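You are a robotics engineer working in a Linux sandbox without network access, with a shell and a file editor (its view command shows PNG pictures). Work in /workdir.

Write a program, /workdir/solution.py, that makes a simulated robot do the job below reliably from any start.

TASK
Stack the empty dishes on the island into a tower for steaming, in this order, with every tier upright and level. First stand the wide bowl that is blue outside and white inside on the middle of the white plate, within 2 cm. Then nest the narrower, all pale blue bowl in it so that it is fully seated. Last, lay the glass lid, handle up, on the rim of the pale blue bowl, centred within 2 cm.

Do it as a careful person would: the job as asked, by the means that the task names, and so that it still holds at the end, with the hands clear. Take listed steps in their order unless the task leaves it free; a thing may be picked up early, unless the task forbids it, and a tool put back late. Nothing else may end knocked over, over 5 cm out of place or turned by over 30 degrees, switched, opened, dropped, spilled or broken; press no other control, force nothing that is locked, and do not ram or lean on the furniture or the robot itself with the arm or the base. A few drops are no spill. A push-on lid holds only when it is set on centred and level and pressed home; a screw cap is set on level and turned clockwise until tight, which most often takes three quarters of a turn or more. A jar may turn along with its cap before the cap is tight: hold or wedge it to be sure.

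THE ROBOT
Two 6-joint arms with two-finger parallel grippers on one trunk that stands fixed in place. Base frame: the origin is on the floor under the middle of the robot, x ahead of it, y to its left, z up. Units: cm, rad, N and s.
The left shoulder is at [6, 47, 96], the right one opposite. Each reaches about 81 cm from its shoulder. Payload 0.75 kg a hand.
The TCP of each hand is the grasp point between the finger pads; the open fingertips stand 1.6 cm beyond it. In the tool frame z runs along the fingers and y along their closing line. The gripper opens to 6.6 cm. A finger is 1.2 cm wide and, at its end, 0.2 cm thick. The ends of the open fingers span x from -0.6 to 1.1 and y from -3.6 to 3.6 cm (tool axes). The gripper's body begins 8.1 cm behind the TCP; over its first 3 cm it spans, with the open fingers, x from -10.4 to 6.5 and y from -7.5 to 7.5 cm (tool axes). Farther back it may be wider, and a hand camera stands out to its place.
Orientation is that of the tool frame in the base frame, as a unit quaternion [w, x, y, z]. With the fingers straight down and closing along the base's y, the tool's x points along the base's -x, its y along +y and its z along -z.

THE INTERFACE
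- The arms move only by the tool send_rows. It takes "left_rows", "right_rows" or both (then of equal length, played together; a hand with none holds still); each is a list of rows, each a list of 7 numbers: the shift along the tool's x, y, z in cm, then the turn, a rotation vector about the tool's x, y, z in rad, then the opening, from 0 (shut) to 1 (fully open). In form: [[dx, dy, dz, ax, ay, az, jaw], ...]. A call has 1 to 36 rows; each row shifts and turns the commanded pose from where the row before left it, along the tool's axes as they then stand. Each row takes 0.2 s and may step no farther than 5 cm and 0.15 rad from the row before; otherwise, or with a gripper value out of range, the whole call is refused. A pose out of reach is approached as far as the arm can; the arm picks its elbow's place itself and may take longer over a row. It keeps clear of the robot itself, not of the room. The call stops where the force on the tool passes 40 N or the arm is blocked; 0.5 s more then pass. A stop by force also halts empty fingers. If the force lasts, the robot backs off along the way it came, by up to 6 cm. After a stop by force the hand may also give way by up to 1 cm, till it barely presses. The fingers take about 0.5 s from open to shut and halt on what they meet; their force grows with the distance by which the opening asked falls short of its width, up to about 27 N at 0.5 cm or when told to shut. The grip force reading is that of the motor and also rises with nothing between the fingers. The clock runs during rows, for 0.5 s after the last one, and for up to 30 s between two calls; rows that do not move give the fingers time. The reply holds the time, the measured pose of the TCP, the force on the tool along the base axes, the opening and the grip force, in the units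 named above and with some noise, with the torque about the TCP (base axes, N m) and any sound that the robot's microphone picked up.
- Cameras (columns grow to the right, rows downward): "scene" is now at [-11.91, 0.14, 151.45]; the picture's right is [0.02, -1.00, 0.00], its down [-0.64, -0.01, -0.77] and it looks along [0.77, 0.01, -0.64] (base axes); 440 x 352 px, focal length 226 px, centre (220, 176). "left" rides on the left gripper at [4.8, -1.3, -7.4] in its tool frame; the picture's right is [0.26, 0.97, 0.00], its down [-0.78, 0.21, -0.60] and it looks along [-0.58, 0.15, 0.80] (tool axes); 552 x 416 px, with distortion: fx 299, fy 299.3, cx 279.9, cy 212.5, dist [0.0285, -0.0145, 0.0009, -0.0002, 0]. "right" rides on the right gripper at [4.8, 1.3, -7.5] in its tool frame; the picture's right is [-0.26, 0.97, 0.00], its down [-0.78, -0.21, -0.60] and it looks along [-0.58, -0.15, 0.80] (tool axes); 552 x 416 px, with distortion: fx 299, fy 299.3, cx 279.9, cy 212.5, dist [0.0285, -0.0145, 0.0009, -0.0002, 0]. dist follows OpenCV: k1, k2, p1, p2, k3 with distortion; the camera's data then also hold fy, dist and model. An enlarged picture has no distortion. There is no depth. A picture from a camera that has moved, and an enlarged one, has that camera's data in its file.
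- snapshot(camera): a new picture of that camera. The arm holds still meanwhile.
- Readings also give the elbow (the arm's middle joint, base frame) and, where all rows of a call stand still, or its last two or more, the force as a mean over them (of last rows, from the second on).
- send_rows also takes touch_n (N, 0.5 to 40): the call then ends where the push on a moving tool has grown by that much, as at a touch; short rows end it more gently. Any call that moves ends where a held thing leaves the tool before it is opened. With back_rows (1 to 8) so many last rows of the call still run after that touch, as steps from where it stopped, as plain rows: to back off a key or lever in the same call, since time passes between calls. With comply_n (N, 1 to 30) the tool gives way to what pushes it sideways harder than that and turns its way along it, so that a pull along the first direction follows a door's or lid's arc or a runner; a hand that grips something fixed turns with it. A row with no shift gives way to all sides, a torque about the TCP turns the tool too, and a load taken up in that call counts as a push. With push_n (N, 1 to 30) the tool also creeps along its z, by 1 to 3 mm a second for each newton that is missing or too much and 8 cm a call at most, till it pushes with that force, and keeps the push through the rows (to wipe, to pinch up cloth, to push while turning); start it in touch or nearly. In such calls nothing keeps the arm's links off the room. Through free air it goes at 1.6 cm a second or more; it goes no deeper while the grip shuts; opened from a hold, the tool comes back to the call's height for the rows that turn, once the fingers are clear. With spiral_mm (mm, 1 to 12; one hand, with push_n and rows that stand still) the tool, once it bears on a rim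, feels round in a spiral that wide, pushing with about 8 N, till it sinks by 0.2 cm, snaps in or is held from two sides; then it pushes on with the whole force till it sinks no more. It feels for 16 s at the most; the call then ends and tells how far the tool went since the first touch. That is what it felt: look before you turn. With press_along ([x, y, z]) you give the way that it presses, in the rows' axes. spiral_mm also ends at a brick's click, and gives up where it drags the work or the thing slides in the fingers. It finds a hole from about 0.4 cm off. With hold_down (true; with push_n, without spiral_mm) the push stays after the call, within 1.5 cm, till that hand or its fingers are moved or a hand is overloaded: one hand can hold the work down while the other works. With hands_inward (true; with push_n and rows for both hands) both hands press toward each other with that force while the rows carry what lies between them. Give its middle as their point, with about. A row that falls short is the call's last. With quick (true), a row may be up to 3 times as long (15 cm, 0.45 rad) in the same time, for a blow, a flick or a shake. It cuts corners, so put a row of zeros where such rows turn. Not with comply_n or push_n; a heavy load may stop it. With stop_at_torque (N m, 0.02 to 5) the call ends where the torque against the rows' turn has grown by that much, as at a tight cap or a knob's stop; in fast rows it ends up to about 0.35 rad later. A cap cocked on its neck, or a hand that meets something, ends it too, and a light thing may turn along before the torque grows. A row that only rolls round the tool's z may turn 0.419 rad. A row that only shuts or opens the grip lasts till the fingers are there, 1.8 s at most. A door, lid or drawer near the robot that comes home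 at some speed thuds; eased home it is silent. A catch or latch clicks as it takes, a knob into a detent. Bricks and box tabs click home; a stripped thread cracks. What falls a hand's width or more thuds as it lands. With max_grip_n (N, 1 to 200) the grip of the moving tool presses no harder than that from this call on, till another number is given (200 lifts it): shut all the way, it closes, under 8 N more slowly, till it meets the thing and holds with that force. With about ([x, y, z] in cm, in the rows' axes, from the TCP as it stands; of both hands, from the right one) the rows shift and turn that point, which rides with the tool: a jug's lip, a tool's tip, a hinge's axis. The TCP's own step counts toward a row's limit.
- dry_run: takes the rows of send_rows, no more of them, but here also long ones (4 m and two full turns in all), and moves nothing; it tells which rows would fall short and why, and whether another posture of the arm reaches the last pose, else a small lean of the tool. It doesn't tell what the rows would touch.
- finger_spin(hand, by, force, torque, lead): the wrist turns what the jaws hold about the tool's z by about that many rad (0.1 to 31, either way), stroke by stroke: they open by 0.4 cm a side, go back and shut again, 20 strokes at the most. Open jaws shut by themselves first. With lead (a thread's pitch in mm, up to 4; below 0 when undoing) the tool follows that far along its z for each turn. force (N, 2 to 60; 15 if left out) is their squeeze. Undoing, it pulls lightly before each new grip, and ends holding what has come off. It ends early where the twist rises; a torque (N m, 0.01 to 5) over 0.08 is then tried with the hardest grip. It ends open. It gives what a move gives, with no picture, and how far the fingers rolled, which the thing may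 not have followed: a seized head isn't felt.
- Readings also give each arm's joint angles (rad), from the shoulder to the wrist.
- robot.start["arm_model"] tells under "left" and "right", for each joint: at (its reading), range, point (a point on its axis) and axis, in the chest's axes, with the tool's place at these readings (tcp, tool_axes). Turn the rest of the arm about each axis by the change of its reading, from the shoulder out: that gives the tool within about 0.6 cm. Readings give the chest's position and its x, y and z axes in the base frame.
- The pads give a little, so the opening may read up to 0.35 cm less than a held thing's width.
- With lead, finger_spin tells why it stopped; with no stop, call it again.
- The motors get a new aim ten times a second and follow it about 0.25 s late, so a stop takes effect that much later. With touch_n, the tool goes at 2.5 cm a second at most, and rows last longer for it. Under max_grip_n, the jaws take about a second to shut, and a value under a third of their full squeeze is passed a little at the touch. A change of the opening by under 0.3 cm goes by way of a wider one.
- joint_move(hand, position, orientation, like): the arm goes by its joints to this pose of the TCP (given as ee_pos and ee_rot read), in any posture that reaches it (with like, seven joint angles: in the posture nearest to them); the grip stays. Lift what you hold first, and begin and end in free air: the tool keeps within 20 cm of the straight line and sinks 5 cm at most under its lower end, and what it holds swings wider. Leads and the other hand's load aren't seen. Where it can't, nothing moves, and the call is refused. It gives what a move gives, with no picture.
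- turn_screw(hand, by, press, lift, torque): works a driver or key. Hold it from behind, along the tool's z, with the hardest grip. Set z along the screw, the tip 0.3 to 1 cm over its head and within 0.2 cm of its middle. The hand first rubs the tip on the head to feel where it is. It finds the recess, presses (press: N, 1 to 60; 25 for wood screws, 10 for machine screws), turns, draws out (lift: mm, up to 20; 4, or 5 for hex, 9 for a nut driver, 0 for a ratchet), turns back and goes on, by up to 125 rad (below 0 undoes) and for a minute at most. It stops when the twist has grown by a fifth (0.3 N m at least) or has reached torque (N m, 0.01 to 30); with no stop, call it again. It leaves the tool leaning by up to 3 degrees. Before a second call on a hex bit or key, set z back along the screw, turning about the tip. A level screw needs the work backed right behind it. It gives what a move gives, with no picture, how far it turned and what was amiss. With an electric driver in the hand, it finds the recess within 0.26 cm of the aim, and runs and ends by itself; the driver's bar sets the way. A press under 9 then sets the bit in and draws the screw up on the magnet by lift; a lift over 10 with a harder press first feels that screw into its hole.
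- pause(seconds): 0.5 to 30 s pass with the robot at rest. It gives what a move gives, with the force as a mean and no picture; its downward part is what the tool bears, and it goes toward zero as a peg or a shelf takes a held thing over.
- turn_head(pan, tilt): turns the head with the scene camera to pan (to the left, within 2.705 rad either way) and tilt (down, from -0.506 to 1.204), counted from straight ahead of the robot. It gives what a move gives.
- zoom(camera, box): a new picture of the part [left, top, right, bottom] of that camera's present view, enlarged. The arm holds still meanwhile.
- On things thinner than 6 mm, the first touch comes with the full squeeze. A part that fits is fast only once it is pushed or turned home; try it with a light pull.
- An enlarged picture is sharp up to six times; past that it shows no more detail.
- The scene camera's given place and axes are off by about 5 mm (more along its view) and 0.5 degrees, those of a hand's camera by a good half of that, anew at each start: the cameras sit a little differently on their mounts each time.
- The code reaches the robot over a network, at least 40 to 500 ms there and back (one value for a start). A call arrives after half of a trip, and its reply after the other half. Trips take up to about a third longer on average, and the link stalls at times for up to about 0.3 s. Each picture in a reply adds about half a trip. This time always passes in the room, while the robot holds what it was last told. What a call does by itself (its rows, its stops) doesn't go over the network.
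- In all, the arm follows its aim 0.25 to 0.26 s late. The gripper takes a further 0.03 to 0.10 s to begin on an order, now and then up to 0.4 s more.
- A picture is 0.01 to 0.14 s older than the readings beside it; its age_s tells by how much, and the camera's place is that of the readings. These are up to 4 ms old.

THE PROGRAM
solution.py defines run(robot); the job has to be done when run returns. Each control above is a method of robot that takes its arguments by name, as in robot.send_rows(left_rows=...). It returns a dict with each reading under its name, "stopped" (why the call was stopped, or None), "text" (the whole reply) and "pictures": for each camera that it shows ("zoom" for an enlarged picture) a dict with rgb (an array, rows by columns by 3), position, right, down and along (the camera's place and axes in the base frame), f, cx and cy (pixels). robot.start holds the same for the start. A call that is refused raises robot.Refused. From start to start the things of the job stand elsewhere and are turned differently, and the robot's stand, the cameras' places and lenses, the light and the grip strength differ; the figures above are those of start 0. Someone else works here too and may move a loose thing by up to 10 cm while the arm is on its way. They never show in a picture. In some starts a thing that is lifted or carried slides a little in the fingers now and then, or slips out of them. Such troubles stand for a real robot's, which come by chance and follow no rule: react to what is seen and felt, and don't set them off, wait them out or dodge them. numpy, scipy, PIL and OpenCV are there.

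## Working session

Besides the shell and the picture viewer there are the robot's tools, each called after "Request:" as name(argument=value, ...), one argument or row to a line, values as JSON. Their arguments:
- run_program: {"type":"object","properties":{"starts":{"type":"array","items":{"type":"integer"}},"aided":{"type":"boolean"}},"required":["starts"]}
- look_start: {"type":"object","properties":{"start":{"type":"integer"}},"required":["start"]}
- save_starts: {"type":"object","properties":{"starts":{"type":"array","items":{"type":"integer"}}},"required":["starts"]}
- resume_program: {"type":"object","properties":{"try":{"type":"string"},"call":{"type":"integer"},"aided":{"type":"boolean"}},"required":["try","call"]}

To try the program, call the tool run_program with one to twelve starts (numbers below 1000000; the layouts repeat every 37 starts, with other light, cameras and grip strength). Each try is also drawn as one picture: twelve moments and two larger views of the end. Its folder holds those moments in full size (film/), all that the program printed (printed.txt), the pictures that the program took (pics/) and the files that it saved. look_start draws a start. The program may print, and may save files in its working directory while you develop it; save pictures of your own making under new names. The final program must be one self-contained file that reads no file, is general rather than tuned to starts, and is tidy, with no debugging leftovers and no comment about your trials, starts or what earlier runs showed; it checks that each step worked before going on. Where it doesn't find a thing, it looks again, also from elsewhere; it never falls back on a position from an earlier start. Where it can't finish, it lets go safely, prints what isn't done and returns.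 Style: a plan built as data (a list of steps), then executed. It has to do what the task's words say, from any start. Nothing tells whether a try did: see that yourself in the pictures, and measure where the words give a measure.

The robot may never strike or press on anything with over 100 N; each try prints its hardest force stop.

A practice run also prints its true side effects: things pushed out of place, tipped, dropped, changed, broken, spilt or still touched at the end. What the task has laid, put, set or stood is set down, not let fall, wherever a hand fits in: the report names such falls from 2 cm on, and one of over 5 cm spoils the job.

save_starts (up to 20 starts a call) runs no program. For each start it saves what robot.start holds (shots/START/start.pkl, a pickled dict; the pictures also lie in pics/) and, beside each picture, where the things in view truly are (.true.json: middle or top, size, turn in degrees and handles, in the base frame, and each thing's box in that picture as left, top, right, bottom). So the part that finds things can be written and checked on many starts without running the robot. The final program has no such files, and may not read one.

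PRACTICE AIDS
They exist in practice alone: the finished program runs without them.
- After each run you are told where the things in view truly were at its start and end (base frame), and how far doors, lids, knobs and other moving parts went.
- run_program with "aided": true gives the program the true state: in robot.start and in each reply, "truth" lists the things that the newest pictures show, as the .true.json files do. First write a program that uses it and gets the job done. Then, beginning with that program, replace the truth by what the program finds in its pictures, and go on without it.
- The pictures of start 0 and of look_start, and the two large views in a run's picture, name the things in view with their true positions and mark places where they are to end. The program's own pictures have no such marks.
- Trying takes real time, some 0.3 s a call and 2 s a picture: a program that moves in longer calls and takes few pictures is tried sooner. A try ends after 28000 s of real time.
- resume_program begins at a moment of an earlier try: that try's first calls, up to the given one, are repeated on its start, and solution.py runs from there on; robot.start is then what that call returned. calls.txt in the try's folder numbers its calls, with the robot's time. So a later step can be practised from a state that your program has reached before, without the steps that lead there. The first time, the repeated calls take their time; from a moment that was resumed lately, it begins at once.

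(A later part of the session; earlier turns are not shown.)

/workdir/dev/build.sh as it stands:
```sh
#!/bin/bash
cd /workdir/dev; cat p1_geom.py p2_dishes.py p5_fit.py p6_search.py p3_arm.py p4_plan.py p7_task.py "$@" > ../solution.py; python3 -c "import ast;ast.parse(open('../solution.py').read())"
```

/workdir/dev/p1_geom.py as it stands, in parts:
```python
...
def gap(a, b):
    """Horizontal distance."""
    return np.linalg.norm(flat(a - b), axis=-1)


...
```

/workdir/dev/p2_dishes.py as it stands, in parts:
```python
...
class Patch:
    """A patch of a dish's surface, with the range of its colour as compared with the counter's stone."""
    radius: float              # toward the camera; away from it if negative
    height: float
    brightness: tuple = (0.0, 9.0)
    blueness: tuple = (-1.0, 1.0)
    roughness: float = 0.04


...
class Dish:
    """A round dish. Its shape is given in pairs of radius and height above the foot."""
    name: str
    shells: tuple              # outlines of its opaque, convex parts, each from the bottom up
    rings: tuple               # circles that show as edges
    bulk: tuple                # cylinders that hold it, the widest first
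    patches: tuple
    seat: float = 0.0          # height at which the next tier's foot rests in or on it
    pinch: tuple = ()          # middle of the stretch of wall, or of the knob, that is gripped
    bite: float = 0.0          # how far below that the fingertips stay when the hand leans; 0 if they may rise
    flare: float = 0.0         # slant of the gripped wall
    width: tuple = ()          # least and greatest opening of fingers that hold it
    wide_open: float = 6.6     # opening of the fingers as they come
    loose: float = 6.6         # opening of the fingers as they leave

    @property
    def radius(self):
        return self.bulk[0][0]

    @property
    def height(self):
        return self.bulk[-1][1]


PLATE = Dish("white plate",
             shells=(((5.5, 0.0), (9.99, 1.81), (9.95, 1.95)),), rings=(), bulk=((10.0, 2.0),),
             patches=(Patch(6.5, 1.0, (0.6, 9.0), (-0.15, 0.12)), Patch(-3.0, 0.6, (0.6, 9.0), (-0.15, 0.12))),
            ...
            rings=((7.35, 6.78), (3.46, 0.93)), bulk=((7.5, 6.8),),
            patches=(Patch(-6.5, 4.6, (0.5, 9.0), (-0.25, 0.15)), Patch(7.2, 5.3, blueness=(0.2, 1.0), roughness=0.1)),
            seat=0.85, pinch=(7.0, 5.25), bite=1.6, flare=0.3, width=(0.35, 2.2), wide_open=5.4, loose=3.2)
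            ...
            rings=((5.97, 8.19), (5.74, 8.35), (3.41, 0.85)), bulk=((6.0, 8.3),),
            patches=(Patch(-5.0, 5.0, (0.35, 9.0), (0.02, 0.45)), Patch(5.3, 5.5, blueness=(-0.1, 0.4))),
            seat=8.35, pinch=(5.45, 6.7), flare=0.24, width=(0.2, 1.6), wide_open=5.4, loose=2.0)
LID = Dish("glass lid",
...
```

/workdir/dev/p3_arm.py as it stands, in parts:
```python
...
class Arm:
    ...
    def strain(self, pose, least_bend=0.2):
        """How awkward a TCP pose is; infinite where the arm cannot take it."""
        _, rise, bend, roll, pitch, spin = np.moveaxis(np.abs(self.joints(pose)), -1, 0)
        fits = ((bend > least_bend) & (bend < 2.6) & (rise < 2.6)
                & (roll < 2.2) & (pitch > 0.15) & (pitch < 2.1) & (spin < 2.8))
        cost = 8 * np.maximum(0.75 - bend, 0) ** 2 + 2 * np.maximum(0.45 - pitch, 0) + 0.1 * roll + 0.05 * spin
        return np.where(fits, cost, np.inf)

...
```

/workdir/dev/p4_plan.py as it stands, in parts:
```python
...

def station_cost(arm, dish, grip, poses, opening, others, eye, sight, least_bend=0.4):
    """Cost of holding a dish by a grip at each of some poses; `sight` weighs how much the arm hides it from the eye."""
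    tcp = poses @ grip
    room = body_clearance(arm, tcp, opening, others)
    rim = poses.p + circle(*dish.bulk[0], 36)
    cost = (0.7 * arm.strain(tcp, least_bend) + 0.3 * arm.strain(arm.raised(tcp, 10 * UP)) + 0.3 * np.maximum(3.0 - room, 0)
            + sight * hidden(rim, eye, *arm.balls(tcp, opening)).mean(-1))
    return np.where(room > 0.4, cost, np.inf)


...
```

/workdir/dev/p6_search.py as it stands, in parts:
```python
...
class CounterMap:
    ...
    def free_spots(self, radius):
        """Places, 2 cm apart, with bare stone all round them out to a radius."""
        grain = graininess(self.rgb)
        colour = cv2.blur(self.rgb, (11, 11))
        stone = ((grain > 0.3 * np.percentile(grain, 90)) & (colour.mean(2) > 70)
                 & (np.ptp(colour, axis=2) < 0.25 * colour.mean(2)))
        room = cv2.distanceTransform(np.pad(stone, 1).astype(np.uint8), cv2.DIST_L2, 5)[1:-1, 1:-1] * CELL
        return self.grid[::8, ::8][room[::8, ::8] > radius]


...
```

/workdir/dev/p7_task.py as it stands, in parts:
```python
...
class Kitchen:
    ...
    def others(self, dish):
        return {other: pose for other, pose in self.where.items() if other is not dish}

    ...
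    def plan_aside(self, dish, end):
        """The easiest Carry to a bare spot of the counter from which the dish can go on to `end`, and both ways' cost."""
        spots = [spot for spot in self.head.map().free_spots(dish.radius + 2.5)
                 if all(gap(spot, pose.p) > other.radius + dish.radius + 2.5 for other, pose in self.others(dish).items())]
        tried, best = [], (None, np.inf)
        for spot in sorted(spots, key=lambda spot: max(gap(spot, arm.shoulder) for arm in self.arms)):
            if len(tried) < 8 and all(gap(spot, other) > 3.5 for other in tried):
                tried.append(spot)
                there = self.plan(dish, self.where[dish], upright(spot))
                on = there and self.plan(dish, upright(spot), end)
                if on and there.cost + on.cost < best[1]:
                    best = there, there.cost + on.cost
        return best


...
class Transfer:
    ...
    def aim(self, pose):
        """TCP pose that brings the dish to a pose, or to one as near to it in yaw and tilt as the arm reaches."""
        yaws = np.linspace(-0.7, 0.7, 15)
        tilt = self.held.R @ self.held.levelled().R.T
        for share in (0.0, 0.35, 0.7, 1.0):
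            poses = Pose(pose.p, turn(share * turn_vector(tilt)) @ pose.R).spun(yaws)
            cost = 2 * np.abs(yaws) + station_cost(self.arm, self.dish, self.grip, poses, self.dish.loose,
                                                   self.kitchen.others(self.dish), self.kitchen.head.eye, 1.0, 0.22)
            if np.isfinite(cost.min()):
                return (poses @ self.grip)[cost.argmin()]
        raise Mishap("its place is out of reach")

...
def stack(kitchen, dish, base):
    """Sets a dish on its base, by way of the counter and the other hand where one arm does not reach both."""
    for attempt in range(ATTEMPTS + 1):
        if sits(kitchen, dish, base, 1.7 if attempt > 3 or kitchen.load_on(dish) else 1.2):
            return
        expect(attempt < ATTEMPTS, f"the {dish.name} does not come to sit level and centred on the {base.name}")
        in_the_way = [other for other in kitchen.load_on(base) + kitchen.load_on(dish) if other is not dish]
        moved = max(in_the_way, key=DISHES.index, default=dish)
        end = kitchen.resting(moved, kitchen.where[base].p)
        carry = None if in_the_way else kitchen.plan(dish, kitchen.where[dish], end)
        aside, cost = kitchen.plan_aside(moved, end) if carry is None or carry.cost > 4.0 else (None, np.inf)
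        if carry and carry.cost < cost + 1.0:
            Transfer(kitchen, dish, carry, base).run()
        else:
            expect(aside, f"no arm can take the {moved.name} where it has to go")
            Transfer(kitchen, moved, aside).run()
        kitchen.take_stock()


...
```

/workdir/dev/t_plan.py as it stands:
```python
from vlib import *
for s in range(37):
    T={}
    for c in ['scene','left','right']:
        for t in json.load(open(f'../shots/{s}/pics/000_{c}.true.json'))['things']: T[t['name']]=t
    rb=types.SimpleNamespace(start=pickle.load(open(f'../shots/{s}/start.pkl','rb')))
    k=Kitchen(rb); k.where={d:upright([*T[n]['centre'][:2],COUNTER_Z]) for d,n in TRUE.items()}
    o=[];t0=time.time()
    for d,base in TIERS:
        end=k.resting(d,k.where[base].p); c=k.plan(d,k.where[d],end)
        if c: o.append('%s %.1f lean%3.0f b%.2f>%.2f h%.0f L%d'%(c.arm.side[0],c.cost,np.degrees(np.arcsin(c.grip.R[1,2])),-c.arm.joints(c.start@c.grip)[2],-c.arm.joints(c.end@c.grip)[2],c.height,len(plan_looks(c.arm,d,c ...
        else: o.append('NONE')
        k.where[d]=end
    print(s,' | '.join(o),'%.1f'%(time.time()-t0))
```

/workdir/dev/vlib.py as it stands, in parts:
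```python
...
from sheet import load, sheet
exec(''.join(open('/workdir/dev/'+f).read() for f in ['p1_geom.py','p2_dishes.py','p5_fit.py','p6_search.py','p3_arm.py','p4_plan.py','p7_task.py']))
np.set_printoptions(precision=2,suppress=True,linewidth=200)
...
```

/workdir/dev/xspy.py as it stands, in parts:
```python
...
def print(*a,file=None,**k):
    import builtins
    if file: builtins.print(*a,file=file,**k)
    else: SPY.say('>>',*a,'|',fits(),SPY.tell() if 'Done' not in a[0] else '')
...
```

View /workdir/pics/z.png

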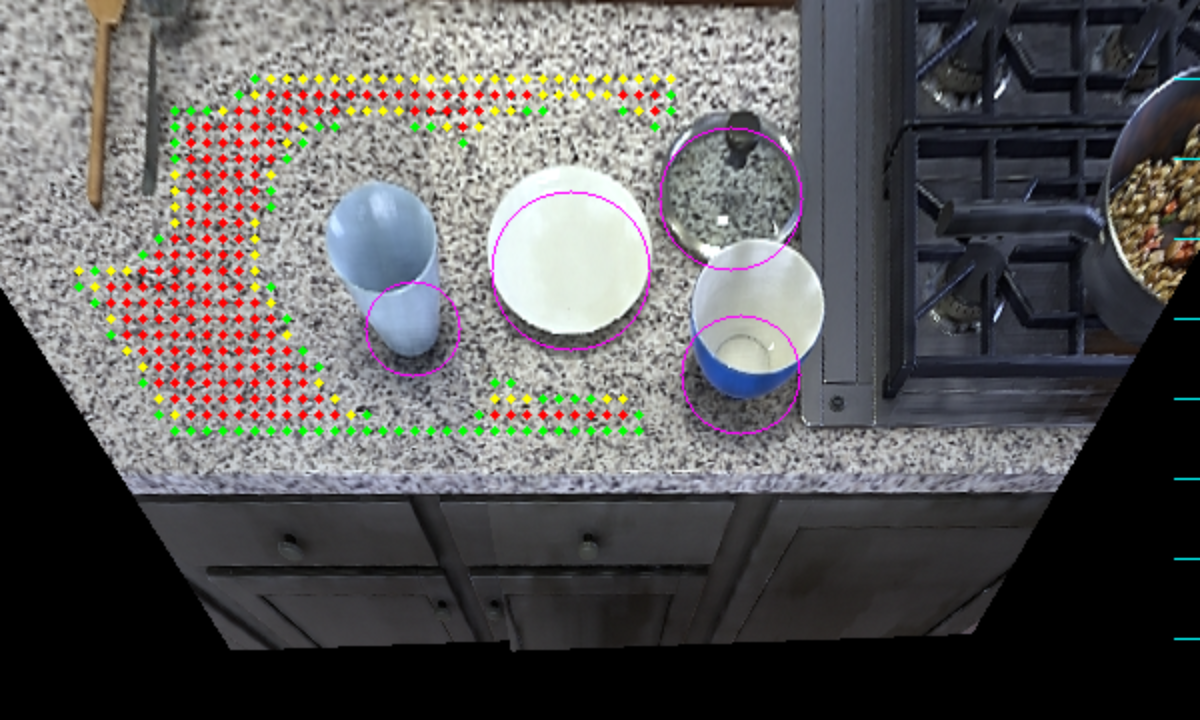

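```bash
cd /workdir/dev; python3 - <<'E'
def sub(f,*pairs):
    s=open(f).read()
    for a,b in pairs:
        assert s.count(a)==1,(f,a,s.count(a))
        s=s.replace(a,b)
    open(f,'w').write(s)
sub('p2_dishes.py',
 ("pinch=(5.45, 6.7), ","pinch=(5.5, 6.95), bite=1.35, "),
 ("# how far below that the fingertips stay when the hand leans; 0 if they may rise","# how far below that the fingertips go on a wall"),
 ("Patch(5.3, 5.5, blueness=(-0.1, 0.4))","Patch(5.3, 5.5, blueness=(-0.1, 0.4), roughness=0.2)"),
 ("(-0.25, 0.15)), Patch(7.2, 5.3, blueness=(0.2, 1.0), roughness=0.1)","(-0.25, 0.15)), Patch(7.2, 5.3, blueness=(0.2, 1.0), roughness=0.2)"),
 ("roughness: float = 0.04","roughness: float = 0.06"),
 ('''        return self.bulk[-1][1]
''','''        return self.bulk[-1][1]

    def radius_below(self, height):
        return max(radius for radius, level in self.shells[0] if level < height)
'''))
sub('p6_search.py',("Places, 2 cm apart,","Places, 1 cm apart,"),("self.grid[::8, ::8][room[::8, ::8] > radius]","self.grid[::4, ::4][room[::4, ::4] > radius]"))
sub('p3_arm.py',("        cost = 8 * np.maximum(0.75 - bend, 0) ** 2 + 2 * np.maximum(0.45 - pitch, 0) + 0.1 * roll + 0.05 * spin\n",
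"""        cost = (8 * np.maximum(0.75 - bend, 0) ** 2 + 8 * np.maximum(0.63 - bend, 0)
                + 2 * np.maximum(0.45 - pitch, 0) + 0.1 * roll + 0.05 * spin)
"""))
sub('p4_plan.py',("eye, sight, least_bend=0.4):","eye, sight, least_bend=0.4, least_room=0.25):"),("room > 0.4","room > least_room"))
sub('p7_task.py',("self.kitchen.head.eye, 1.0, 0.22)","self.kitchen.head.eye, 1.0, 0.22, -0.7)"),
("""free_spots(dish.radius + 2.5)
                 if all(gap(spot, pose.p) > other.radius + dish.radius + 2.5 for other, pose in self.others(dish).items())]""",
"""free_spots(dish.radius + 1.5)
                 if all(gap(spot, pose.p) > other.radius + dish.radius_below(other.height) + 2.5
                        for other, pose in self.others(dish).items())]"""),
("carry.cost > 4.0","carry.cost > 3.0"),("carry.cost < cost + 1.0","carry.cost < cost + 0.3"))
E
cat > ed.py <<'E'
def sub(f,*pairs):
    s=open(f).read()
    for a,b in pairs:
        assert s.count(a)==1,(f,a,s.count(a))
        s=s.replace(a,b)
    open(f,'w').write(s)
E
python3 t_aside.py ../runs/017_start26 20 cere;  python3 t_aside.py ../runs/017_start1 170 sauc; python3 t_plan.py
```

```text
{'white plate': array([66.03,  3.53, 91.4 ]), 'wide blue and white bowl': array([ 53.23, -17.55,  91.4 ]), 'pale blue bowl': array([58.79, 23.49, 91.4 ]), 'glass lid': array([ 75.13, -16.45,  91.4 ])}
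[ 53.23 -17.55  91.4 ] [47.   0.  91.4] r 0.4 lean  5 b0.93>0.68 h96
[47.   0.  91.4] [66.03  3.53 92.  ] l 3.5 lean 50 b0.83>0.61 h96
[ 53.23 -17.55  91.4 ] [47.  -4.  91.4] r 0.3 lean  5 b0.76>0.72 h96
[47.  -4.  91.4] [66.03  3.53 92.  ] l 3.5 lean 50 b1.26>0.61 h96
[ 53.23 -17.55  91.4 ] [47.   4.  91.4] r 0.6 lean 10 b1.16>0.69 h96
[47.   4.  91.4] [66.03  3.53 92.  ] l 3.5 lean 50 b1.16>0.61 h96
[ 53.23 -17.55  91.4 ] [47.   8.  91.4] r 1.0 lean 25 b1.34>0.69 h96
[47.   8.  91.4] [66.03  3.53 92.  ] l 3.5 lean 50 b1.27>0.61 h96
[ 53.23 -17.55  91.4 ] [47.  12.  91.4] r 1.7 lean 40 b1.49>0.69 h103
[47.  12.  91.4] [66.03  3.53 92.  ] l 3.5 lean 50 b1.61>0.61 h103
[ 53.23 -17.55  91.4 ] [47.  35.  91.4] None
[ 53.23 -17.55  91.4 ] [88.   0.  91.4] None
[ 53.23 -17.55  91.4 ] [50.  37.  91.4] None
{'white plate': array([68.56, 10.39, 91.4 ]), 'wide blue and white bowl': array([68.64,  9.49, 92.  ]), 'pale blue bowl': array([68.48,  9.66, 92.85]), 'glass lid': array([ 70.41, -11.46,  91.4 ])}
[ 70.41 -11.46  91.4 ] [45.   0.  91.4] r 2.0 lean-60 b0.67>1.03 h104
[45.   0.  91.4] [ 68.48   9.66 101.2 ] l 2.7 lean-65 b1.24>0.61 h104
[ 70.41 -11.46  91.4 ] [49.   0.  91.4] r 2.0 lean-60 b0.67>0.79 h104
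[49.   0.  91.4] [ 68.48   9.66 101.2 ] l 2.7 lean-65 b1.04>0.61 h104
[ 70.41 -11.46  91.4 ] [45.   4.  91.4] r 2.0 lean-60 b0.67>0.86 h104
[45.   4.  91.4] [ 68.48   9.66 101.2 ] l 2.7 lean-65 b1.36>0.61 h104
[ 70.41 -11.46  91.4 ] [47.  -3.  91.4] r 2.0 lean-60 b0.67>1.20 h102
[47.  -3.  91.4] [ 68.48   9.66 101.2 ] l 2.7 lean-65 b1.03>0.61 h104
[ 70.41 -11.46  91.4 ] [45.  -6.  91.4] r 2.0 lean-60 b0.67>1.37 h96
[45.  -6.  91.4] [ 68.48   9.66 101.2 ] l 2.7 lean-65 b0.81>0.61 h104
[ 70.41 -11.46  91.4 ] [51.  -3.  91.4] r 2.0 lean-60 b0.67>0.78 h102
[51.  -3.  91.4] [ 68.48   9.66 101.2 ] l 2.7 lean-65 b0.79>0.61 h104
[ 70.41 -11.46  91.4 ] [45.   8.  91.4] r 2.1 lean-60 b0.67>0.85 h104
[45.   8.  91.4] [ 68.48   9.66 101.2 ] l 2.7 lean-65 b1.14>0.61 h104
[ 70.41 -11.46  91.4 ] [49.  -6.  91.4] r 2.0 lean-60 b0.67>1.19 h102
[49.  -6.  91.4] [ 68.48   9.66 101.2 ] l 2.7 lean-65 b0.77>0.61 h104
0 NONE | l 3.7 lean-55 b1.45>0.64 h102 L24 | NONE 0.6
1 l 2.4 lean-50 b0.64>0.71 h97 L22 | l 2.9 lean-45 b1.67>0.66 h102 L24 | NONE 0.6
2 l 0.8 lean-20 b0.69>0.88 h96 L20 | l 0.7 lean -5 b1.53>0.69 h102 L24 | r 1.3 lean-50 b1.17>0.66 h104 L24 0.6
3 l 1.2 lean-30 b0.69>1.23 h96 L24 | l 0.5 lean  0 b1.50>0.78 h102 L23 | r 3.1 lean-70 b0.78>0.61 h104 L17 0.6
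4 r 0.5 lean 10 b1.92>0.71 h97 L24 | l 0.5 lean -5 b1.66>0.81 h102 L24 | r 1.1 lean-45 b1.31>0.76 h104 L24 0.6
5 r 1.0 lean 25 b2.04>0.70 h96 L24 | l 0.5 lean  0 b1.56>0.74 h102 L23 | r 1.5 lean-55 b1.14>0.69 h104 L24 0.6
6 r 0.5 lean 10 b2.01>0.72 h96 L24 | r 1.9 lean 35 b0.64>0.75 h102 L24 | r 1.0 lean-40 b1.23>0.71 h104 L24 0.6
7 r 0.5 lean 10 b1.92>0.73 h96 L24 | l 0.5 lean -5 b1.67>0.83 h102 L24 | r 1.1 lean-45 b0.91>0.78 h104 L24 0.6
8 l 0.7 lean-20 b0.74>0.78 h96 L24 | l 1.0 lean-20 b1.84>0.75 h102 L24 | NONE 0.6
9 r 1.1 lean 30 b1.98>0.65 h97 L24 | l 0.7 lean-10 b1.63>0.68 h102 L24 | r 1.6 lean-55 b1.21>0.68 h104 L24 0.6
10 l 0.9 lean-20 b0.67>0.75 h96 L18 | l 0.9 lean-15 b1.58>0.65 h102 L24 | r 1.8 lean-60 b0.82>0.72 h104 L22 0.6
11 l 2.1 lean-45 b0.63>0.87 h96 L22 | l 0.9 lean-15 b1.55>0.70 h102 L24 | r 3.3 lean-70 b0.86>0.60 h104 L17 0.6
12 r 0.4 lean  5 b1.72>0.81 h96 L24 | l 1.8 lean-30 b1.66>0.65 h102 L24 | r 0.9 lean-40 b0.85>0.75 h104 L24 0.6
13 l 1.2 lean-25 b0.67>0.86 h96 L24 | l 0.9 lean-15 b1.54>0.65 h102 L24 | r 2.9 lean-70 b1.01>0.63 h104 L17 0.6
14 l 0.3 lean  0 b0.74>0.74 h96 L20 | l 0.5 lean  0 b1.48>0.94 h102 L23 | l 1.1 lean-50 b0.74>1.38 h104 L16 0.6
15 l 3.3 lean-55 b0.61>0.89 h96 L20 | l 0.7 lean-15 b1.48>0.70 h102 L24 | NONE 0.6
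16 l 1.7 lean-40 b0.66>0.69 h96 L23 | l 1.0 lean-20 b1.55>0.75 h102 L24 | r 2.6 lean-65 b0.85>0.61 h104 L20 0.7
17 r 0.3 lean -5 b1.73>0.87 h96 L17 | r 0.6 lean  5 b0.74>1.02 h102 L18 | r 0.5 lean-20 b0.68>1.07 h104 L24 0.7
18 r 1.0 lean 25 b1.98>0.63 h96 L24 | l 0.7 lean -5 b1.50>0.66 h102 L24 | r 1.5 lean-55 b0.85>0.69 h104 L24 0.7
19 r 0.6 lean  0 b1.94>0.67 h96 L24 | l 2.2 lean-40 b1.77>0.71 h102 L24 | r 1.3 lean 50 b0.78>0.72 h104 L9 0.6
20 r 0.4 lean  0 b2.03>0.75 h96 L23 | r 2.2 lean 35 b0.64>0.86 h102 L24 | r 0.8 lean-35 b0.67>0.69 h104 L24 0.6
21 l 4.0 lean-55 b0.55>0.68 h96 L20 | l 2.8 lean-45 b1.67>0.64 h102 L24 | NONE 0.6
22 r 0.4 lean  5 b1.87>0.73 h96 L24 | r 1.9 lean 30 b0.62>1.13 h102 L24 | r 0.6 lean-30 b1.05>0.80 h104 L24 0.7
23 l 0.6 lean  0 b0.95>0.82 h100 L18 | l 1.2 lean-25 b1.92>0.72 h102 L24 | l 1.5 lean-55 b0.66>1.03 h104 L23 0.6
24 l 0.7 lean  0 b1.15>0.77 h96 L23 | l 1.2 lean-25 b1.91>0.66 h102 L24 | NONE 0.6
25 r 0.4 lean  5 b1.81>0.76 h96 L24 | l 1.6 lean-30 b1.69>0.68 h102 L24 | r 0.9 lean-40 b0.93>0.69 h104 L24 0.6
26 NONE | l 4.1 lean-55 b1.45>0.61 h102 L24 | NONE 0.6
27 r 0.3 lean  0 b1.68>0.79 h96 L24 | r 1.4 lean 25 b0.66>0.98 h102 L24 | r 0.7 lean-35 b0.86>0.70 h104 L24 0.6
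28 r 0.3 lean  5 b1.89>0.77 h96 L24 | l 1.5 lean-25 b1.72>0.66 h102 L24 | r 0.7 lean-30 b1.09>0.72 h104 L24 0.6
29 l 0.9 lean-25 b0.64>0.73 h96 L24 | l 1.1 lean-20 b1.92>0.63 h102 L24 | r 3.0 lean-70 b0.93>0.64 h104 L16 0.6
30 l 0.5 lean-10 b0.77>0.77 h96 L22 | l 0.8 lean-10 b1.56>0.67 h102 L24 | NONE 0.6
31 r 0.9 lean 25 b1.96>0.68 h96 L24 | l 0.7 lean-10 b1.63>0.75 h102 L24 | r 1.5 lean-55 b1.10>0.64 h104 L24 0.6
32 l 0.4 lean-10 b1.10>0.74 h96 L24 | l 0.6 lean -5 b1.63>0.76 h102 L24 | NONE 0.6
33 r 0.4 lean  0 b1.70>0.74 h96 L24 | l 2.0 lean-35 b1.71>0.68 h102 L24 | r 0.8 lean-35 b0.76>0.73 h104 L24 0.6
34 r 1.4 lean 35 b1.75>0.64 h96 L24 | l 0.9 lean-15 b1.58>0.65 h102 L24 | r 1.7 lean-60 b0.84>0.72 h104 L22 0.6
35 l 0.7 lean-20 b0.72>0.93 h96 L23 | l 0.7 lean -5 b1.66>0.72 h102 L24 | r 2.9 lean-70 b0.74>0.66 h104 L16 0.6
36 l 1.7 lean-35 b0.68>0.73 h96 L24 | l 1.7 lean-30 b1.52>0.66 h102 L24 | NONE 0.6
```

```bash
cd /workdir; dev/build.sh xspy.py; cat > dev/brief.py <<'E'
import sys,glob,re,collections
for d in sorted(sum([glob.glob('/workdir/runs/'+g) for g in sys.argv[1:]],[])):
    try: L=open(d+'/log.txt').read().split('\n')
    except Exception: continue
    print('==',d.split('/')[-1]); stops=collections.Counter(); cur=''
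    for l in L:
        w=l.split()
        if len(w)<3: continue
        k=w[2]
        if k=='STOP': stops[w[3]]+=1
        elif k=='align': cur='%s %s %s lean%s b%s'%(w[0],w[3],w[4][0],w[8],w[10])
        elif k=='take': cur+=' |w%s mv%s'%(w[5],re.search(r'moved (\[.*?\] t\S*)',l)[1].replace('  ',' '))
        elif k=='lift': cur+=' |w%s sag%s'%(w[5],re.search(r'sag (\S+)',l)[1])
        elif k in('set_down','let_go'):
            cur+=' |%s %s'%(k[0],re.search(r'true-seat (\[.*?\] t\S*)',l)[1].replace('  ',' '))
            if k=='let_go': print(' ',cur); cur=''
        elif k=='>>' and w[3]!='Done:': print(' ',w[0],l[l.index('>>'):][:330])
        elif k=='STOCK':
            n=len(l.split('|')[1].split())
            if n>4 and int(w[0])>20: print('  stock',w[0],l.split('|')[1][:160])
        elif k in('END','CRASH','ASIDE','TEXT'): print(' ',l[:250])
    if stops: print('  stops',dict(stops))
E
```

```text
(no output)
```

Request:
run_program(
  starts=[0,26,38,11,3,15,6,19],
  aided=true,
)

```text
start 0: the program ran to its end; ended at 278 s after 230 calls; force stops 0; side effects: none; picture: runs/018_start0/film.png
truly, at the start (base frame, cm): cereal bowl middle [49.1, -24.3, 94.8], turned -117.0 degrees; side plate middle [65.5, 5.0, 92.4], turned -83.0 degrees; pale blue serving bowl middle [58.0, 23.3, 95.6], turned -90.0 degrees; spare bowl top [49.1, -24.3, 92.2], turned -117.0 degrees; saucepan lid middle [73.1, -17.1, 94.3], turned -179.0 degrees
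truly, at the end (base frame, cm): cereal bowl middle [65.7, 4.9, 95.4], turned -115.0 degrees; side plate middle [65.5, 5.0, 92.4], turned -83.0 degrees; pale blue serving bowl middle [65.7, 4.8, 97.0], turned -39.0 degrees; spare bowl top [65.7, 4.9, 92.8], turned -115.0 degrees; saucepan lid middle [64.8, 4.9, 104.1], turned -29.0 degrees; vent key middle [48.1, -40.2, 92.0], slid to -0.0 (shut 0.0, open 0.2); skillet middle [58.3, -67.4, 100.5], turned 100.0 degrees; near burner grate middle [61.8, -67.1, 94.1], turned -90.0 degrees
truly, parts that move: vent key slides from 0 (shut) to 2 (open) mm: -0 at the start, -0 to -0 on the way, -0 at the end; island spoon drawer slides from 0 (shut) to 360 (open) mm: 0 at the start, 0 to 0 on the way, 0 at the end; downdraft vent slides from 0 (shut) to 200 (open) mm: -0 at the start, -0 to -0 on the way, -0 at the end; island utensil drawer slides from 0 (shut) to 360 (open) mm: 0 at the start, 0 to 0 on the way, 0 at the end

start 26: the program ran to its end; ended at 375 s after 301 calls; force stops 15, the hardest at 40 N; side effects: none; picture: runs/018_start26/film.png
truly, at the start (base frame, cm): cereal bowl middle [52.5, -18.2, 94.8], turned 65.0 degrees; side plate middle [65.0, 2.9, 92.4], turned -90.0 degrees; pale blue serving bowl middle [58.0, 22.9, 95.6], turned -90.0 degrees; spare bowl top [52.5, -18.2, 92.2], turned 65.0 degrees; saucepan lid middle [74.0, -17.1, 94.3], turned -90.0 degrees; skillet middle [58.3, -57.4, 100.5], turned 100.0 degrees; near burner grate middle [61.8, -57.1, 94.1], turned -90.0 degrees
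truly, at the end (base frame, cm): cereal bowl middle [65.0, 3.0, 95.4], turned 134.0 degrees; side plate middle [65.0, 2.9, 92.4], turned -90.0 degrees; pale blue serving bowl middle [65.1, 2.9, 97.0], turned -48.0 degrees; spare bowl top [65.0, 3.0, 92.8], turned 134.0 degrees; saucepan lid middle [65.1, 2.8, 104.1], turned 40.0 degrees; skillet middle [58.2, -57.3, 100.5], turned 100.0 degrees; near burner grate middle [61.8, -57.1, 94.1], turned -90.0 degrees
truly, parts that move: vent key slides from 0 (shut) to 2 (open) mm: -0 at the start, -0 to -0 on the way, -0 at the end; island spoon drawer slides from 0 (shut) to 360 (open) mm: 0 at the start, 0 to 0 on the way, 0 at the end; downdraft vent slides from 0 (shut) to 200 (open) mm: -0 at the start, -0 to -0 on the way, -0 at the end; island utensil drawer slides from 0 (shut) to 360 (open) mm: 0 at the start, 0 to 0 on the way, 0 at the end

start 38: the program ran to its end; ended at 460 s after 370 calls; force stops 31, the hardest at 40 N; side effects: none; picture: runs/018_start38/film.png
truly, at the start (base frame, cm): cereal bowl middle [47.4, -14.6, 94.8], turned -172.0 degrees; side plate middle [66.9, 10.3, 92.4], turned 4.0 degrees; pale blue serving bowl middle [53.0, 28.6, 95.6], turned -90.0 degrees; spare bowl top [47.4, -14.6, 92.2], turned -172.0 degrees; saucepan lid middle [69.0, -11.4, 94.3], turned -90.0 degrees; vent key middle [43.1, -25.2, 92.0], slid to -0.0 (shut 0.0, open 0.2)
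truly, at the end (base frame, cm): cereal bowl middle [66.2, 10.7, 95.4], turned -136.0 degrees; side plate middle [66.9, 10.3, 92.4], turned 4.0 degrees; pale blue serving bowl middle [66.3, 10.7, 97.0], turned 16.0 degrees; spare bowl top [66.2, 10.7, 92.8], turned -136.0 degrees; saucepan lid middle [65.5, 10.8, 104.1], turned 51.0 degrees; skillet middle [53.3, -52.4, 100.5], turned 100.0 degrees; near burner grate middle [56.8, -52.1, 94.1], turned -90.0 degrees
truly, parts that move: vent key slides from 0 (shut) to 2 (open) mm: -0 at the start, -0 to -0 on the way, -0 at the end; island spoon drawer slides from 0 (shut) to 360 (open) mm: 0 at the start, 0 to 0 on the way, 0 at the end; downdraft vent slides from 0 (shut) to 200 (open) mm: -0 at the start, -0 to -0 on the way, -0 at the end; island utensil drawer slides from 0 (shut) to 360 (open) mm: 0 at the start, 0 to 0 on the way, 0 at the end

start 11: the program ran to its end; ended at 165 s after 140 calls; force stops 1, the hardest at 40 N; side effects: none; picture: runs/018_start11/film.png
truly, at the start (base frame, cm): cereal bowl middle [40.3, -17.8, 94.8], turned 33.0 degrees; side plate middle [55.0, 8.5, 92.4], turned -90.0 degrees; pale blue serving bowl middle [48.0, 28.5, 95.6], turned -90.0 degrees; spare bowl top [40.3, -17.8, 92.2], turned 33.0 degrees; saucepan lid middle [64.0, -11.5, 94.3], turned -90.0 degrees; skillet middle [48.3, -57.4, 100.5], turned 100.0 degrees; vent key middle [38.1, -30.2, 92.0], slid to -0.0 (shut 0.0, open 0.2); near burner grate middle [51.8, -57.1, 94.1], turned -90.0 degrees
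truly, at the end (base frame, cm): cereal bowl middle [55.0, 8.3, 95.4], turned 15.0 degrees; side plate middle [55.0, 8.5, 92.4], turned -90.0 degrees; pale blue serving bowl middle [55.1, 8.3, 97.0], turned -11.0 degrees; spare bowl top [55.0, 8.3, 92.8], turned 15.0 degrees; saucepan lid middle [55.1, 8.4, 104.1], turned -111.0 degrees; skillet middle [48.3, -57.4, 100.5], turned 100.0 degrees; near burner grate middle [51.8, -57.1, 94.1], turned -90.0 degrees
truly, parts that move: vent key slides from 0 (shut) to 2 (open) mm: -0 at the start, -0 to -0 on the way, -0 at the end; island spoon drawer slides from 0 (shut) to 360 (open) mm: 0 at the start, 0 to 0 on the way, 0 at the end; downdraft vent slides from 0 (shut) to 200 (open) mm: -0 at the start, -0 to -0 on the way, -0 at the end; island utensil drawer slides from 0 (shut) to 360 (open) mm: 0 at the start, 0 to 0 on the way, 0 at the end

start 3: the program ran to its end; ended at 273 s after 199 calls; force stops 0; side effects: none; picture: runs/018_start3/film.png
truly, at the start (base frame, cm): cereal bowl middle [36.6, -15.8, 94.8], turned -179.0 degrees; side plate middle [46.2, 15.0, 92.4], turned -90.0 degrees; pale blue serving bowl middle [39.2, 35.0, 95.6], turned -90.0 degrees; spare bowl top [36.6, -15.8, 92.2], turned -179.0 degrees; saucepan lid middle [64.0, -8.8, 94.3], turned 76.0 degrees; vent key middle [33.1, -35.2, 92.0], slid to -0.0 (shut 0.0, open 0.2); skillet middle [43.3, -62.4, 100.5], turned 100.0 degrees; near burner grate middle [46.8, -62.1, 94.1], turned -90.0 degrees
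truly, at the end (base frame, cm): cereal bowl middle [46.2, 14.5, 95.4], turned 155.0 degrees; side plate middle [46.2, 15.0, 92.4], turned -90.0 degrees; pale blue serving bowl middle [46.2, 14.4, 97.0], turned -34.0 degrees; spare bowl top [46.2, 14.5, 92.8], turned 155.0 degrees; saucepan lid middle [46.4, 14.4, 104.1], turned -154.0 degrees; skillet middle [43.3, -62.4, 100.5], turned 100.0 degrees; near burner grate middle [46.8, -62.1, 94.1], turned -90.0 degrees
truly, parts that move: vent key slides from 0 (shut) to 2 (open) mm: -0 at the start, -0 to -0 on the way, -0 at the end; island spoon drawer slides from 0 (shut) to 360 (open) mm: 0 at the start, 0 to 0 on the way, 0 at the end; downdraft vent slides from 0 (shut) to 200 (open) mm: -0 at the start, -0 to -0 on the way, -0 at the end; island utensil drawer slides from 0 (shut) to 360 (open) mm: 0 at the start, 0 to 0 on the way, 0 at the end

start 15: the program ran to its end; ended at 316 s after 212 calls; force stops 0; side effects: none; picture: runs/018_start15/film.png
truly, at the start (base frame, cm): cereal bowl middle [38.5, -20.8, 94.8], turned -79.0 degrees; side plate middle [55.6, 11.8, 92.4], turned 177.0 degrees; pale blue serving bowl middle [48.3, 30.0, 95.6], turned -90.0 degrees; spare bowl top [38.5, -20.8, 92.2], turned -79.0 degrees; saucepan lid middle [65.5, -19.9, 94.3], turned -170.0 degrees; vent key middle [33.1, -40.2, 92.0], slid to -0.0 (shut 0.0, open 0.2)
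truly, at the end (base frame, cm): cereal bowl middle [55.6, 11.7, 95.4], turned -85.0 degrees; side plate middle [55.6, 11.8, 92.4], turned 177.0 degrees; pale blue serving bowl middle [55.7, 11.7, 97.0], turned -13.0 degrees; spare bowl top [55.6, 11.7, 92.8], turned -85.0 degrees; saucepan lid middle [55.2, 11.4, 104.1], turned -29.0 degrees; near burner grate middle [46.8, -67.1, 94.1], turned -90.0 degrees; skillet middle [43.3, -67.4, 100.5], turned 100.0 degrees
truly, parts that move: vent key slides from 0 (shut) to 2 (open) mm: -0 at the start, -0 to -0 on the way, -0 at the end; island spoon drawer slides from 0 (shut) to 360 (open) mm: 0 at the start, 0 to 0 on the way, 0 at the end; downdraft vent slides from 0 (shut) to 200 (open) mm: -0 at the start, -0 to -0 on the way, -0 at the end; island utensil drawer slides from 0 (shut) to 360 (open) mm: 0 at the start, 0 to 0 on the way, 0 at the end

start 6: the program ran to its end; ended at 172 s after 148 calls; force stops 0; side effects: none; picture: runs/018_start6/film.png
truly, at the start (base frame, cm): cereal bowl middle [35.4, -34.5, 94.8], turned -3.0 degrees; side plate middle [54.8, -6.7, 92.4], turned 89.0 degrees; pale blue serving bowl middle [43.0, 11.2, 95.6], turned -90.0 degrees; spare bowl top [35.4, -34.5, 92.2], turned -3.0 degrees; saucepan lid middle [63.9, -32.2, 94.3], turned 19.0 degrees; vent key middle [33.1, -45.2, 92.0], slid to -0.0 (shut 0.0, open 0.2)
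truly, at the end (base frame, cm): cereal bowl middle [54.7, -6.4, 95.4], turned -82.0 degrees; side plate middle [54.8, -6.7, 92.4], turned 89.0 degrees; pale blue serving bowl middle [54.8, -6.3, 97.0], turned -76.0 degrees; saucepan lid middle [54.8, -6.2, 104.1], turned 69.0 degrees; near burner grate middle [46.8, -72.1, 94.1], turned -90.0 degrees; skillet middle [43.3, -72.4, 100.5], turned 100.0 degrees
truly, parts that move: vent key slides from 0 (shut) to 2 (open) mm: -0 at the start, -0 to -0 on the way, -0 at the end; island spoon drawer slides from 0 (shut) to 360 (open) mm: 0 at the start, 0 to 0 on the way, 0 at the end; downdraft vent slides from 0 (shut) to 200 (open) mm: -0 at the start, -0 to -0 on the way, -0 at the end; island utensil drawer slides from 0 (shut) to 360 (open) mm: 0 at the start, 0 to 0 on the way, 0 at the end; near left burner knob turns from 0 (shut) to 250 (open) degrees: 0 at the start, 0 to 0 on the way, 0 at the end

start 19: the program ran to its end; ended at 237 s after 163 calls; force stops 0; side effects: none; picture: runs/018_start19/film.png
truly, at the start (base frame, cm): cereal bowl middle [38.9, -26.7, 94.8], turned 91.0 degrees; side plate middle [54.6, -2.0, 92.4], turned -169.0 degrees; pale blue serving bowl middle [43.0, 17.1, 95.6], turned -90.0 degrees; spare bowl top [38.9, -26.7, 92.2], turned 91.0 degrees; saucepan lid middle [62.9, -27.3, 94.3], turned -20.0 degrees; vent key middle [33.1, -45.2, 92.0], slid to -0.0 (shut 0.0, open 0.2); island spoon drawer middle [45.4, -14.0, 75.5], slid to 0.0 (shut 0.0, open 36.0)
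truly, at the end (base frame, cm): cereal bowl middle [54.6, -2.1, 95.4], turned 21.0 degrees; side plate middle [54.6, -2.0, 92.4], turned -169.0 degrees; pale blue serving bowl middle [54.8, -2.1, 97.0], turned -20.0 degrees; saucepan lid middle [54.5, -2.1, 104.1], turned -40.0 degrees; near burner grate middle [46.8, -72.1, 94.1], turned -90.0 degrees; skillet middle [43.3, -72.4, 100.5], turned 100.0 degrees
truly, parts that move: vent key slides from 0 (shut) to 2 (open) mm: -0 at the start, -0 to -0 on the way, -0 at the end; island spoon drawer slides from 0 (shut) to 360 (open) mm: 0 at the start, 0 to 0 on the way, 0 at the end; downdraft vent slides from 0 (shut) to 200 (open) mm: -0 at the start, -0 to -0 on the way, -0 at the end; island utensil drawer slides from 0 (shut) to 360 (open) mm: 0 at the start, 0 to 0 on the way, 0 at the end
```

```bash
cd /workdir; python3 dev/brief.py '018*'
```

```text
== 018_start0
  20 8s ASIDE [45.  -8.  91.4] 3.3608280604561647
  24 cere r lean5 b0.71>1.22 |w1.10 mv[-0.4 0.1 0. ] t1 |w1.07 sag3 |s [-0.1 0.4 0.1] t2 |l [-0.2 0.5 -0. ] t0
  64 62s ASIDE [45.  38.  91.4] 3.601007283775168
  68 cere l lean45 b0.82>0.64 |w1.29 mv[0.2 0.3 0.2] t4 |w1.05 sag12 |s [ 0.1 -0.1 0.1] t1 |l [ 0.1 -0.1 0. ] t0
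  107 117s ASIDE [44.   8.  91.4] 4.235248587258565
  111 pale l lean-55 b0.78>0.66 |w1.28 mv[0.2 0.9 0.2] t4 |w1.26 sag3 |s [ 0.2 -0.1 0. ] t0 |l [ 0. -0.1 0. ] t0
  148 169s ASIDE [47.  -7.  91.4] 5.001203678400813
  152 sauc r lean-60 b0.70>0.74 |w3.98 mv[-0.2 0.3 0. ] t0 |w4.00 sag2 |s [-0.2 0.3 -0. ] t0 |l [-0.2 0.3 -0. ] t0
  191 227s ASIDE [47.  20.  91.4] 3.928529338464619
  195 sauc l lean-70 b0.69>0.67 |w3.72 mv[-0.1 0.1 0. ] t0 |w3.72 sag0 |s [-0.9 0.  0.8] t1 |l [-0.9 0.1 0. ] t0
  230 277s END side[65.5  5.  91.4]t0 cere[65.7  4.9 92. ]t0 pale[65.7   4.8  92.85]t0 sauc[ 64.8   4.9 101.2]t0
== 018_start11
  22 cere l lean-45 b0.64>0.87 |w1.20 mv[-0.2 0.1 0.1] t1 |w1.18 sag15 |s [-0.2 -0.1 0. ] t0 |l [-0.2 -0.1 0. ] t0
  67 pale l lean0 b0.82>0.69 |w0.36 mv[-0.6 0.4 0.2] t4 |w0.36 sag5 |s [0.2 0. 0. ] t1 |l [0.1 0. 0. ] t0
  105 sauc r lean-70 b0.87>0.66 |w3.74 mv[-0.2 0.  0. ] t0 |w3.74 sag1 |s [-0.1 0.  0.1] t1 |l [0. 0.1 0. ] t0
  140 164s END side[55.   8.5 91.4]t0 cere[55.   8.3 92. ]t0 pale[55.1   8.3  92.85]t0 sauc[ 55.1   8.4 101.2]t0
  stops {'bring_cere': 1}
== 018_start15
  20 9s ASIDE [36.  -4.  91.4] 0.7300506394797075
  29 >> wide blue and white bowl: it has been moved | C0.12/272 side[55.6 11.8 91.4]t0 cere[ 40.6 -12.5  91.4]t0 pale[48.3  30.   91.45]t0 sauc[ 65.5 -19.9  91.4]t0
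  24 cere r lean-5 b0.74>0.78 |l [ 4.6 -8.5 -0. ] t0
  stock 42  S1.00/138 C0.13/260 C0.20/257 P0.91/304 L0.72/280 C0.97/264
  46 cere l lean-25 b0.67>1.05 |w1.11 mv[ 0. -0.4 0. ] t1 |w1.00 sag9 |s [-0.1 -0.2 0.4] t1 |l [ 0. -0.1 0. ] t0
  94 pale l lean-10 b0.88>0.72 |w0.36 mv[ 0.2 -0.4 0.1] t2 |w0.36 sag4 |s [0.1 0.1 0. ] t1 |l [0.1 0. 0. ] t0
  130 183s ASIDE [42.  -6.  91.4] 1.6991693650718003
  134 sauc r lean-35 b0.75>0.71 |w3.79 mv[ 0. -0.2 0.1] t0 |w3.77 sag1 |s [-0.1 0.8 -0. ] t0 |l [-0.1 0.8 -0. ] t0
  178 sauc l lean-40 b0.80>0.78 |w3.72 mv[0.1 0. 0. ] t0 |w3.73 sag0 |s [-0.5 -0.2 0.1] t0 |l [-0.5 -0.3 0. ] t0
  212 313s END side[55.6 11.8 91.4]t0 cere[55.6 11.7 92. ]t0 pale[55.7  11.7  92.85]t0 sauc[ 55.2  11.4 101.2]t0
== 018_start19
  27 >> wide blue and white bowl: it has been moved | C0.13/266 side[54.6 -2.  91.4]t0 cere[ 33.3 -32.2  91.4]t0 pale[43.   17.1  91.45]t0 sauc[ 62.9 -27.3  91.4]t0
  22 cere r lean0 b1.27>0.68 |l [-21.3 -30.2 -0.6] t0
  stock 40  S1.00/142 C0.20/271 C0.20/279 P0.86/308 L0.72/298 C0.99/274
  44 cere r lean0 b1.66>0.69 |w1.03 mv[-0.9 -0.5 0.2] t2 |w1.03 sag1 |s [-0.3 0.  0.1] t2 |l [-0.2 0.1 0. ] t0
  86 pale l lean-40 b1.08>0.71 |w0.57 mv[0.3 0. 0.1] t2 |w0.57 sag3 |s [ 0.2 -0.1 0. ] t1 |l [ 0.1 -0.1 0. ] t0
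  124 sauc r lean50 b0.81>0.75 |w3.91 mv[-0.1 0.  0. ] t0 |w3.89 sag0 |s [-0.3 0.  0. ] t1 |l [-0.3 0.  0. ] t0
  163 234s END side[54.6 -2.  91.4]t0 cere[54.6 -2.1 92. ]t0 pale[54.8  -2.1  92.85]t0 sauc[ 54.5  -2.1 101.2]t0
== 018_start26
  20 7s ASIDE [47.  -4.  91.4] 3.8241463013423047
  24 cere r lean5 b0.81>0.77 |w1.09 mv[-0.5 0.3 0.2] t3 |w1.00 sag5 |s [-1.3 -0.1 -0. ] t0 |l [-1.3 -0.1 -0. ] t0
  63 64s ASIDE [53.  39.  91.4] 3.7858427705148623
  67 cere l lean50 b0.90>0.60 |w1.42 mv[0.3 0.5 0.2] t3 |w1.42 sag2 |s [-0.6 0.1 0.1] t1 |l [-0.6 0.  0. ] t0
  115 127s ASIDE [49.   5.  91.4] 4.846816723675521
  119 pale l lean-55 b0.93>0.58 |w1.23 mv[0. 0.6 0.1] t4 |w1.22 sag3 |s [0.3 0. 0.1] t2 |l [ 0.1 -0.1 0. ] t0
  158 183s ASIDE [ 49.  -10.   91.4] 6.637837045951553
  184 >> glass lid: the arm was stopped while carrying it |  side[65.   2.9 91.4]t0 cere[65.  3. 92.]t0 pale[65.1   2.9  92.85]t0 sauc[ 73.3 -17.1  91.8]t1
  162 sauc r lean-60 b0.55>0.75 |w3.87 mv[-0.1 0.1 0. ] t0 |l [-2.06 -0.96 0. ] t0
  212 256s ASIDE [ 49.  -10.   91.4] 5.659745800372595
  216 sauc r lean-60 b0.68>0.75 |w3.87 mv[-0.2 0.2 0. ] t0 |w3.87 sag2 |s [-0.9 -0.6 -0. ] t0 |l [-0.9 -0.6 -0. ] t0
  261 321s ASIDE [55.  22.  91.4] 4.936859989000646
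  265 sauc l lean-70 b0.76>0.54 |w3.67 mv[0.2 0.1 0. ] t0 |w3.67 sag1 |s [ 0. -0.2 0. ] t0 |l [ 0. -0.1 0. ] t0
  301 373s END side[65.   2.9 91.4]t0 cere[65.  3. 92.]t0 pale[65.1   2.9  92.85]t0 sauc[ 65.1   2.8 101.2]t0
  stops {'bring_cere': 1, 'lift_sauc': 14}
== 018_start3
  22 >> wide blue and white bowl: it has been moved | C0.12/138 side[46.2 15.  91.4]t0 cere[ 45.6 -14.4  91.4]t0 pale[39.2  35.   91.45]t0 sauc[64.  -8.8 91.4]t0
   |l [ -0.6 -29.4 -0.6] t0
  stock 35  S0.98/147 C0.11/274 C0.19/267 P0.77/305 L0.65/304 C0.94/264
  39 cere l lean-45 b0.66>1.43 |w1.35 mv[0. 0. 0.] t0 |w1.21 sag15 |s [ 0. -0.3 0.1] t1 |l [ 0. -0.4 0. ] t0
  83 pale l lean0 b1.19>0.71 |w0.48 mv[ 0.3 -0.3 0. ] t0 |w0.48 sag4 |s [ 0.1 -0.1 0.1] t2 |l [ 0. -0.1 0. ] t0
  118 149s ASIDE [35.  -3.  91.4] 1.8530446127648812
  122 sauc r lean-50 b0.75>0.91 |w3.69 mv[-0.1 0.2 0. ] t0 |w3.67 sag1 |s [-0.9 -0.4 -0. ] t0 |l [-0.9 -0.4 -0. ] t0
  164 sauc l lean-20 b0.85>0.92 |w3.70 mv[-0.1 -0.1 0. ] t0 |w3.70 sag1 |s [0.1 0. 0. ] t0 |l [0.2 0. 0. ] t0
  199 271s END side[46.2 15.  91.4]t0 cere[46.2 14.5 92. ]t0 pale[46.2  14.4  92.85]t0 sauc[ 46.4  14.4 101.2]t0
== 018_start38
  46 >> wide blue and white bowl: the arm was stopped while carrying it | C0.95/246 side[66.9 10.3 91.4]t0 cere[ 46.4 -13.4  93.9]t3 pale[53.   28.6  91.45]t0 sauc[ 69.  -11.4  91.4]t0
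  22 cere l lean-50 b0.65>0.64 |w1.48 mv[-0.4 0.3 0.1] t2 |l [ 0.09 -1.62 0. ] t0
  91 >> wide blue and white bowl: the arm was stopped while carrying it |  side[66.9 10.3 91.4]t0 cere[ 45.9 -13.6  92.1]t3 pale[53.   28.6  91.45]t0 sauc[ 69.  -11.4  91.4]t0
  67 cere l lean-50 b0.64>0.62 |w1.41 mv[-0.2 0.7 0. ] t1 |l [-0.15 1.35 0. ] t0
  119 cere l lean-45 b0.75>0.64 |w1.27 mv[0.1 0. 0. ] t0 |w1.15 sag12 |s [-0.2 -0.2 0.1] t1 |l [-0.2 -0.3 0. ] t0
  159 190s ASIDE [40.   5.  91.4] 3.654140379009772
  189 >> pale blue bowl: the arm was stopped while carrying it | P0.77/188 C0.94/151 side[66.9 10.3 91.4]t0 cere[66.4 10.3 92. ]t0 pale[63.9  11.5  97.05]t6 sauc[ 69.  -11.4  91.4]t0
  163 pale l lean-50 b1.04>0.68 |w0.79 mv[ 0.6 -0.2 0.1] t4 |w0.47 sag10 |w0.47 sag4 |l [-1.04 -1.06 0.05] t0
  220 pale l lean-45 b0.86>0.68 |w0.77 mv[0.5 0. 0.1] t2 |w0.74 sag2 |s [0.1 0.1 0. ] t2 |l [0.1 0. 0. ] t0
  258 319s ASIDE [47.   1.  91.4] 3.3811209942676737
  262 sauc r lean-55 b0.70>0.84 |w3.65 mv[-0.2 0.3 0. ] t0 |w3.65 sag2 |s [ 0.3 -1.  0.3] t1 |l [ 0.2 -1. -0. ] t0
  316 >> glass lid: it slipped out of the fingers |  side[66.9 10.3 91.4]t0 cere[66.2 10.7 92. ]t0 pale[66.3  10.7  92.85]t0 sauc[47.3  0.  91.4]t0
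  303 sauc l lean-60 b0.89>0.66 |w3.64 mv[0.3 0. 0.1] t0 |l [-19. -10.7 -9.8] t0
  332 sauc l lean-60 b0.88>0.65 |w3.63 mv[0.2 0.1 0.1] t0 |w3.63 sag1 |s [-0.8 0.1 0.5] t0 |l [-0.8 0.1 0. ] t0
  370 459s END side[66.9 10.3 91.4]t0 cere[66.2 10.7 92. ]t0 pale[66.3  10.7  92.85]t0 sauc[ 65.5  10.8 101.2]t0
  stops {'lift_cere': 23, 'bring_pale': 6, 'lift_pale': 2, 'lift_sauc': 1}
== 018_start6
  22 cere r lean-10 b1.54>0.86 |w1.08 mv[-0.1 0.1 0. ] t1 |w1.09 sag3 |s [-0.4 0.1 0.6] t1 |l [-0.3 0.1 0. ] t0
  65 pale r lean35 b0.66>0.77 |w0.59 mv[0.5 0.2 0. ] t1 |w0.58 sag2 |s [0.1 0.1 0. ] t1 |l [0.1 0.1 0. ] t0
  110 sauc r lean-40 b1.25>0.64 |w3.71 mv[0. 0.1 0. ] t0 |w3.71 sag1 |s [0. 0.1 0. ] t0 |l [0. 0.1 0. ] t0
  148 171s END side[54.8 -6.7 91.4]t0 cere[54.7 -6.4 92. ]t0 pale[54.8  -6.3  92.85]t0 sauc[ 54.8  -6.2 101.2]t0
```

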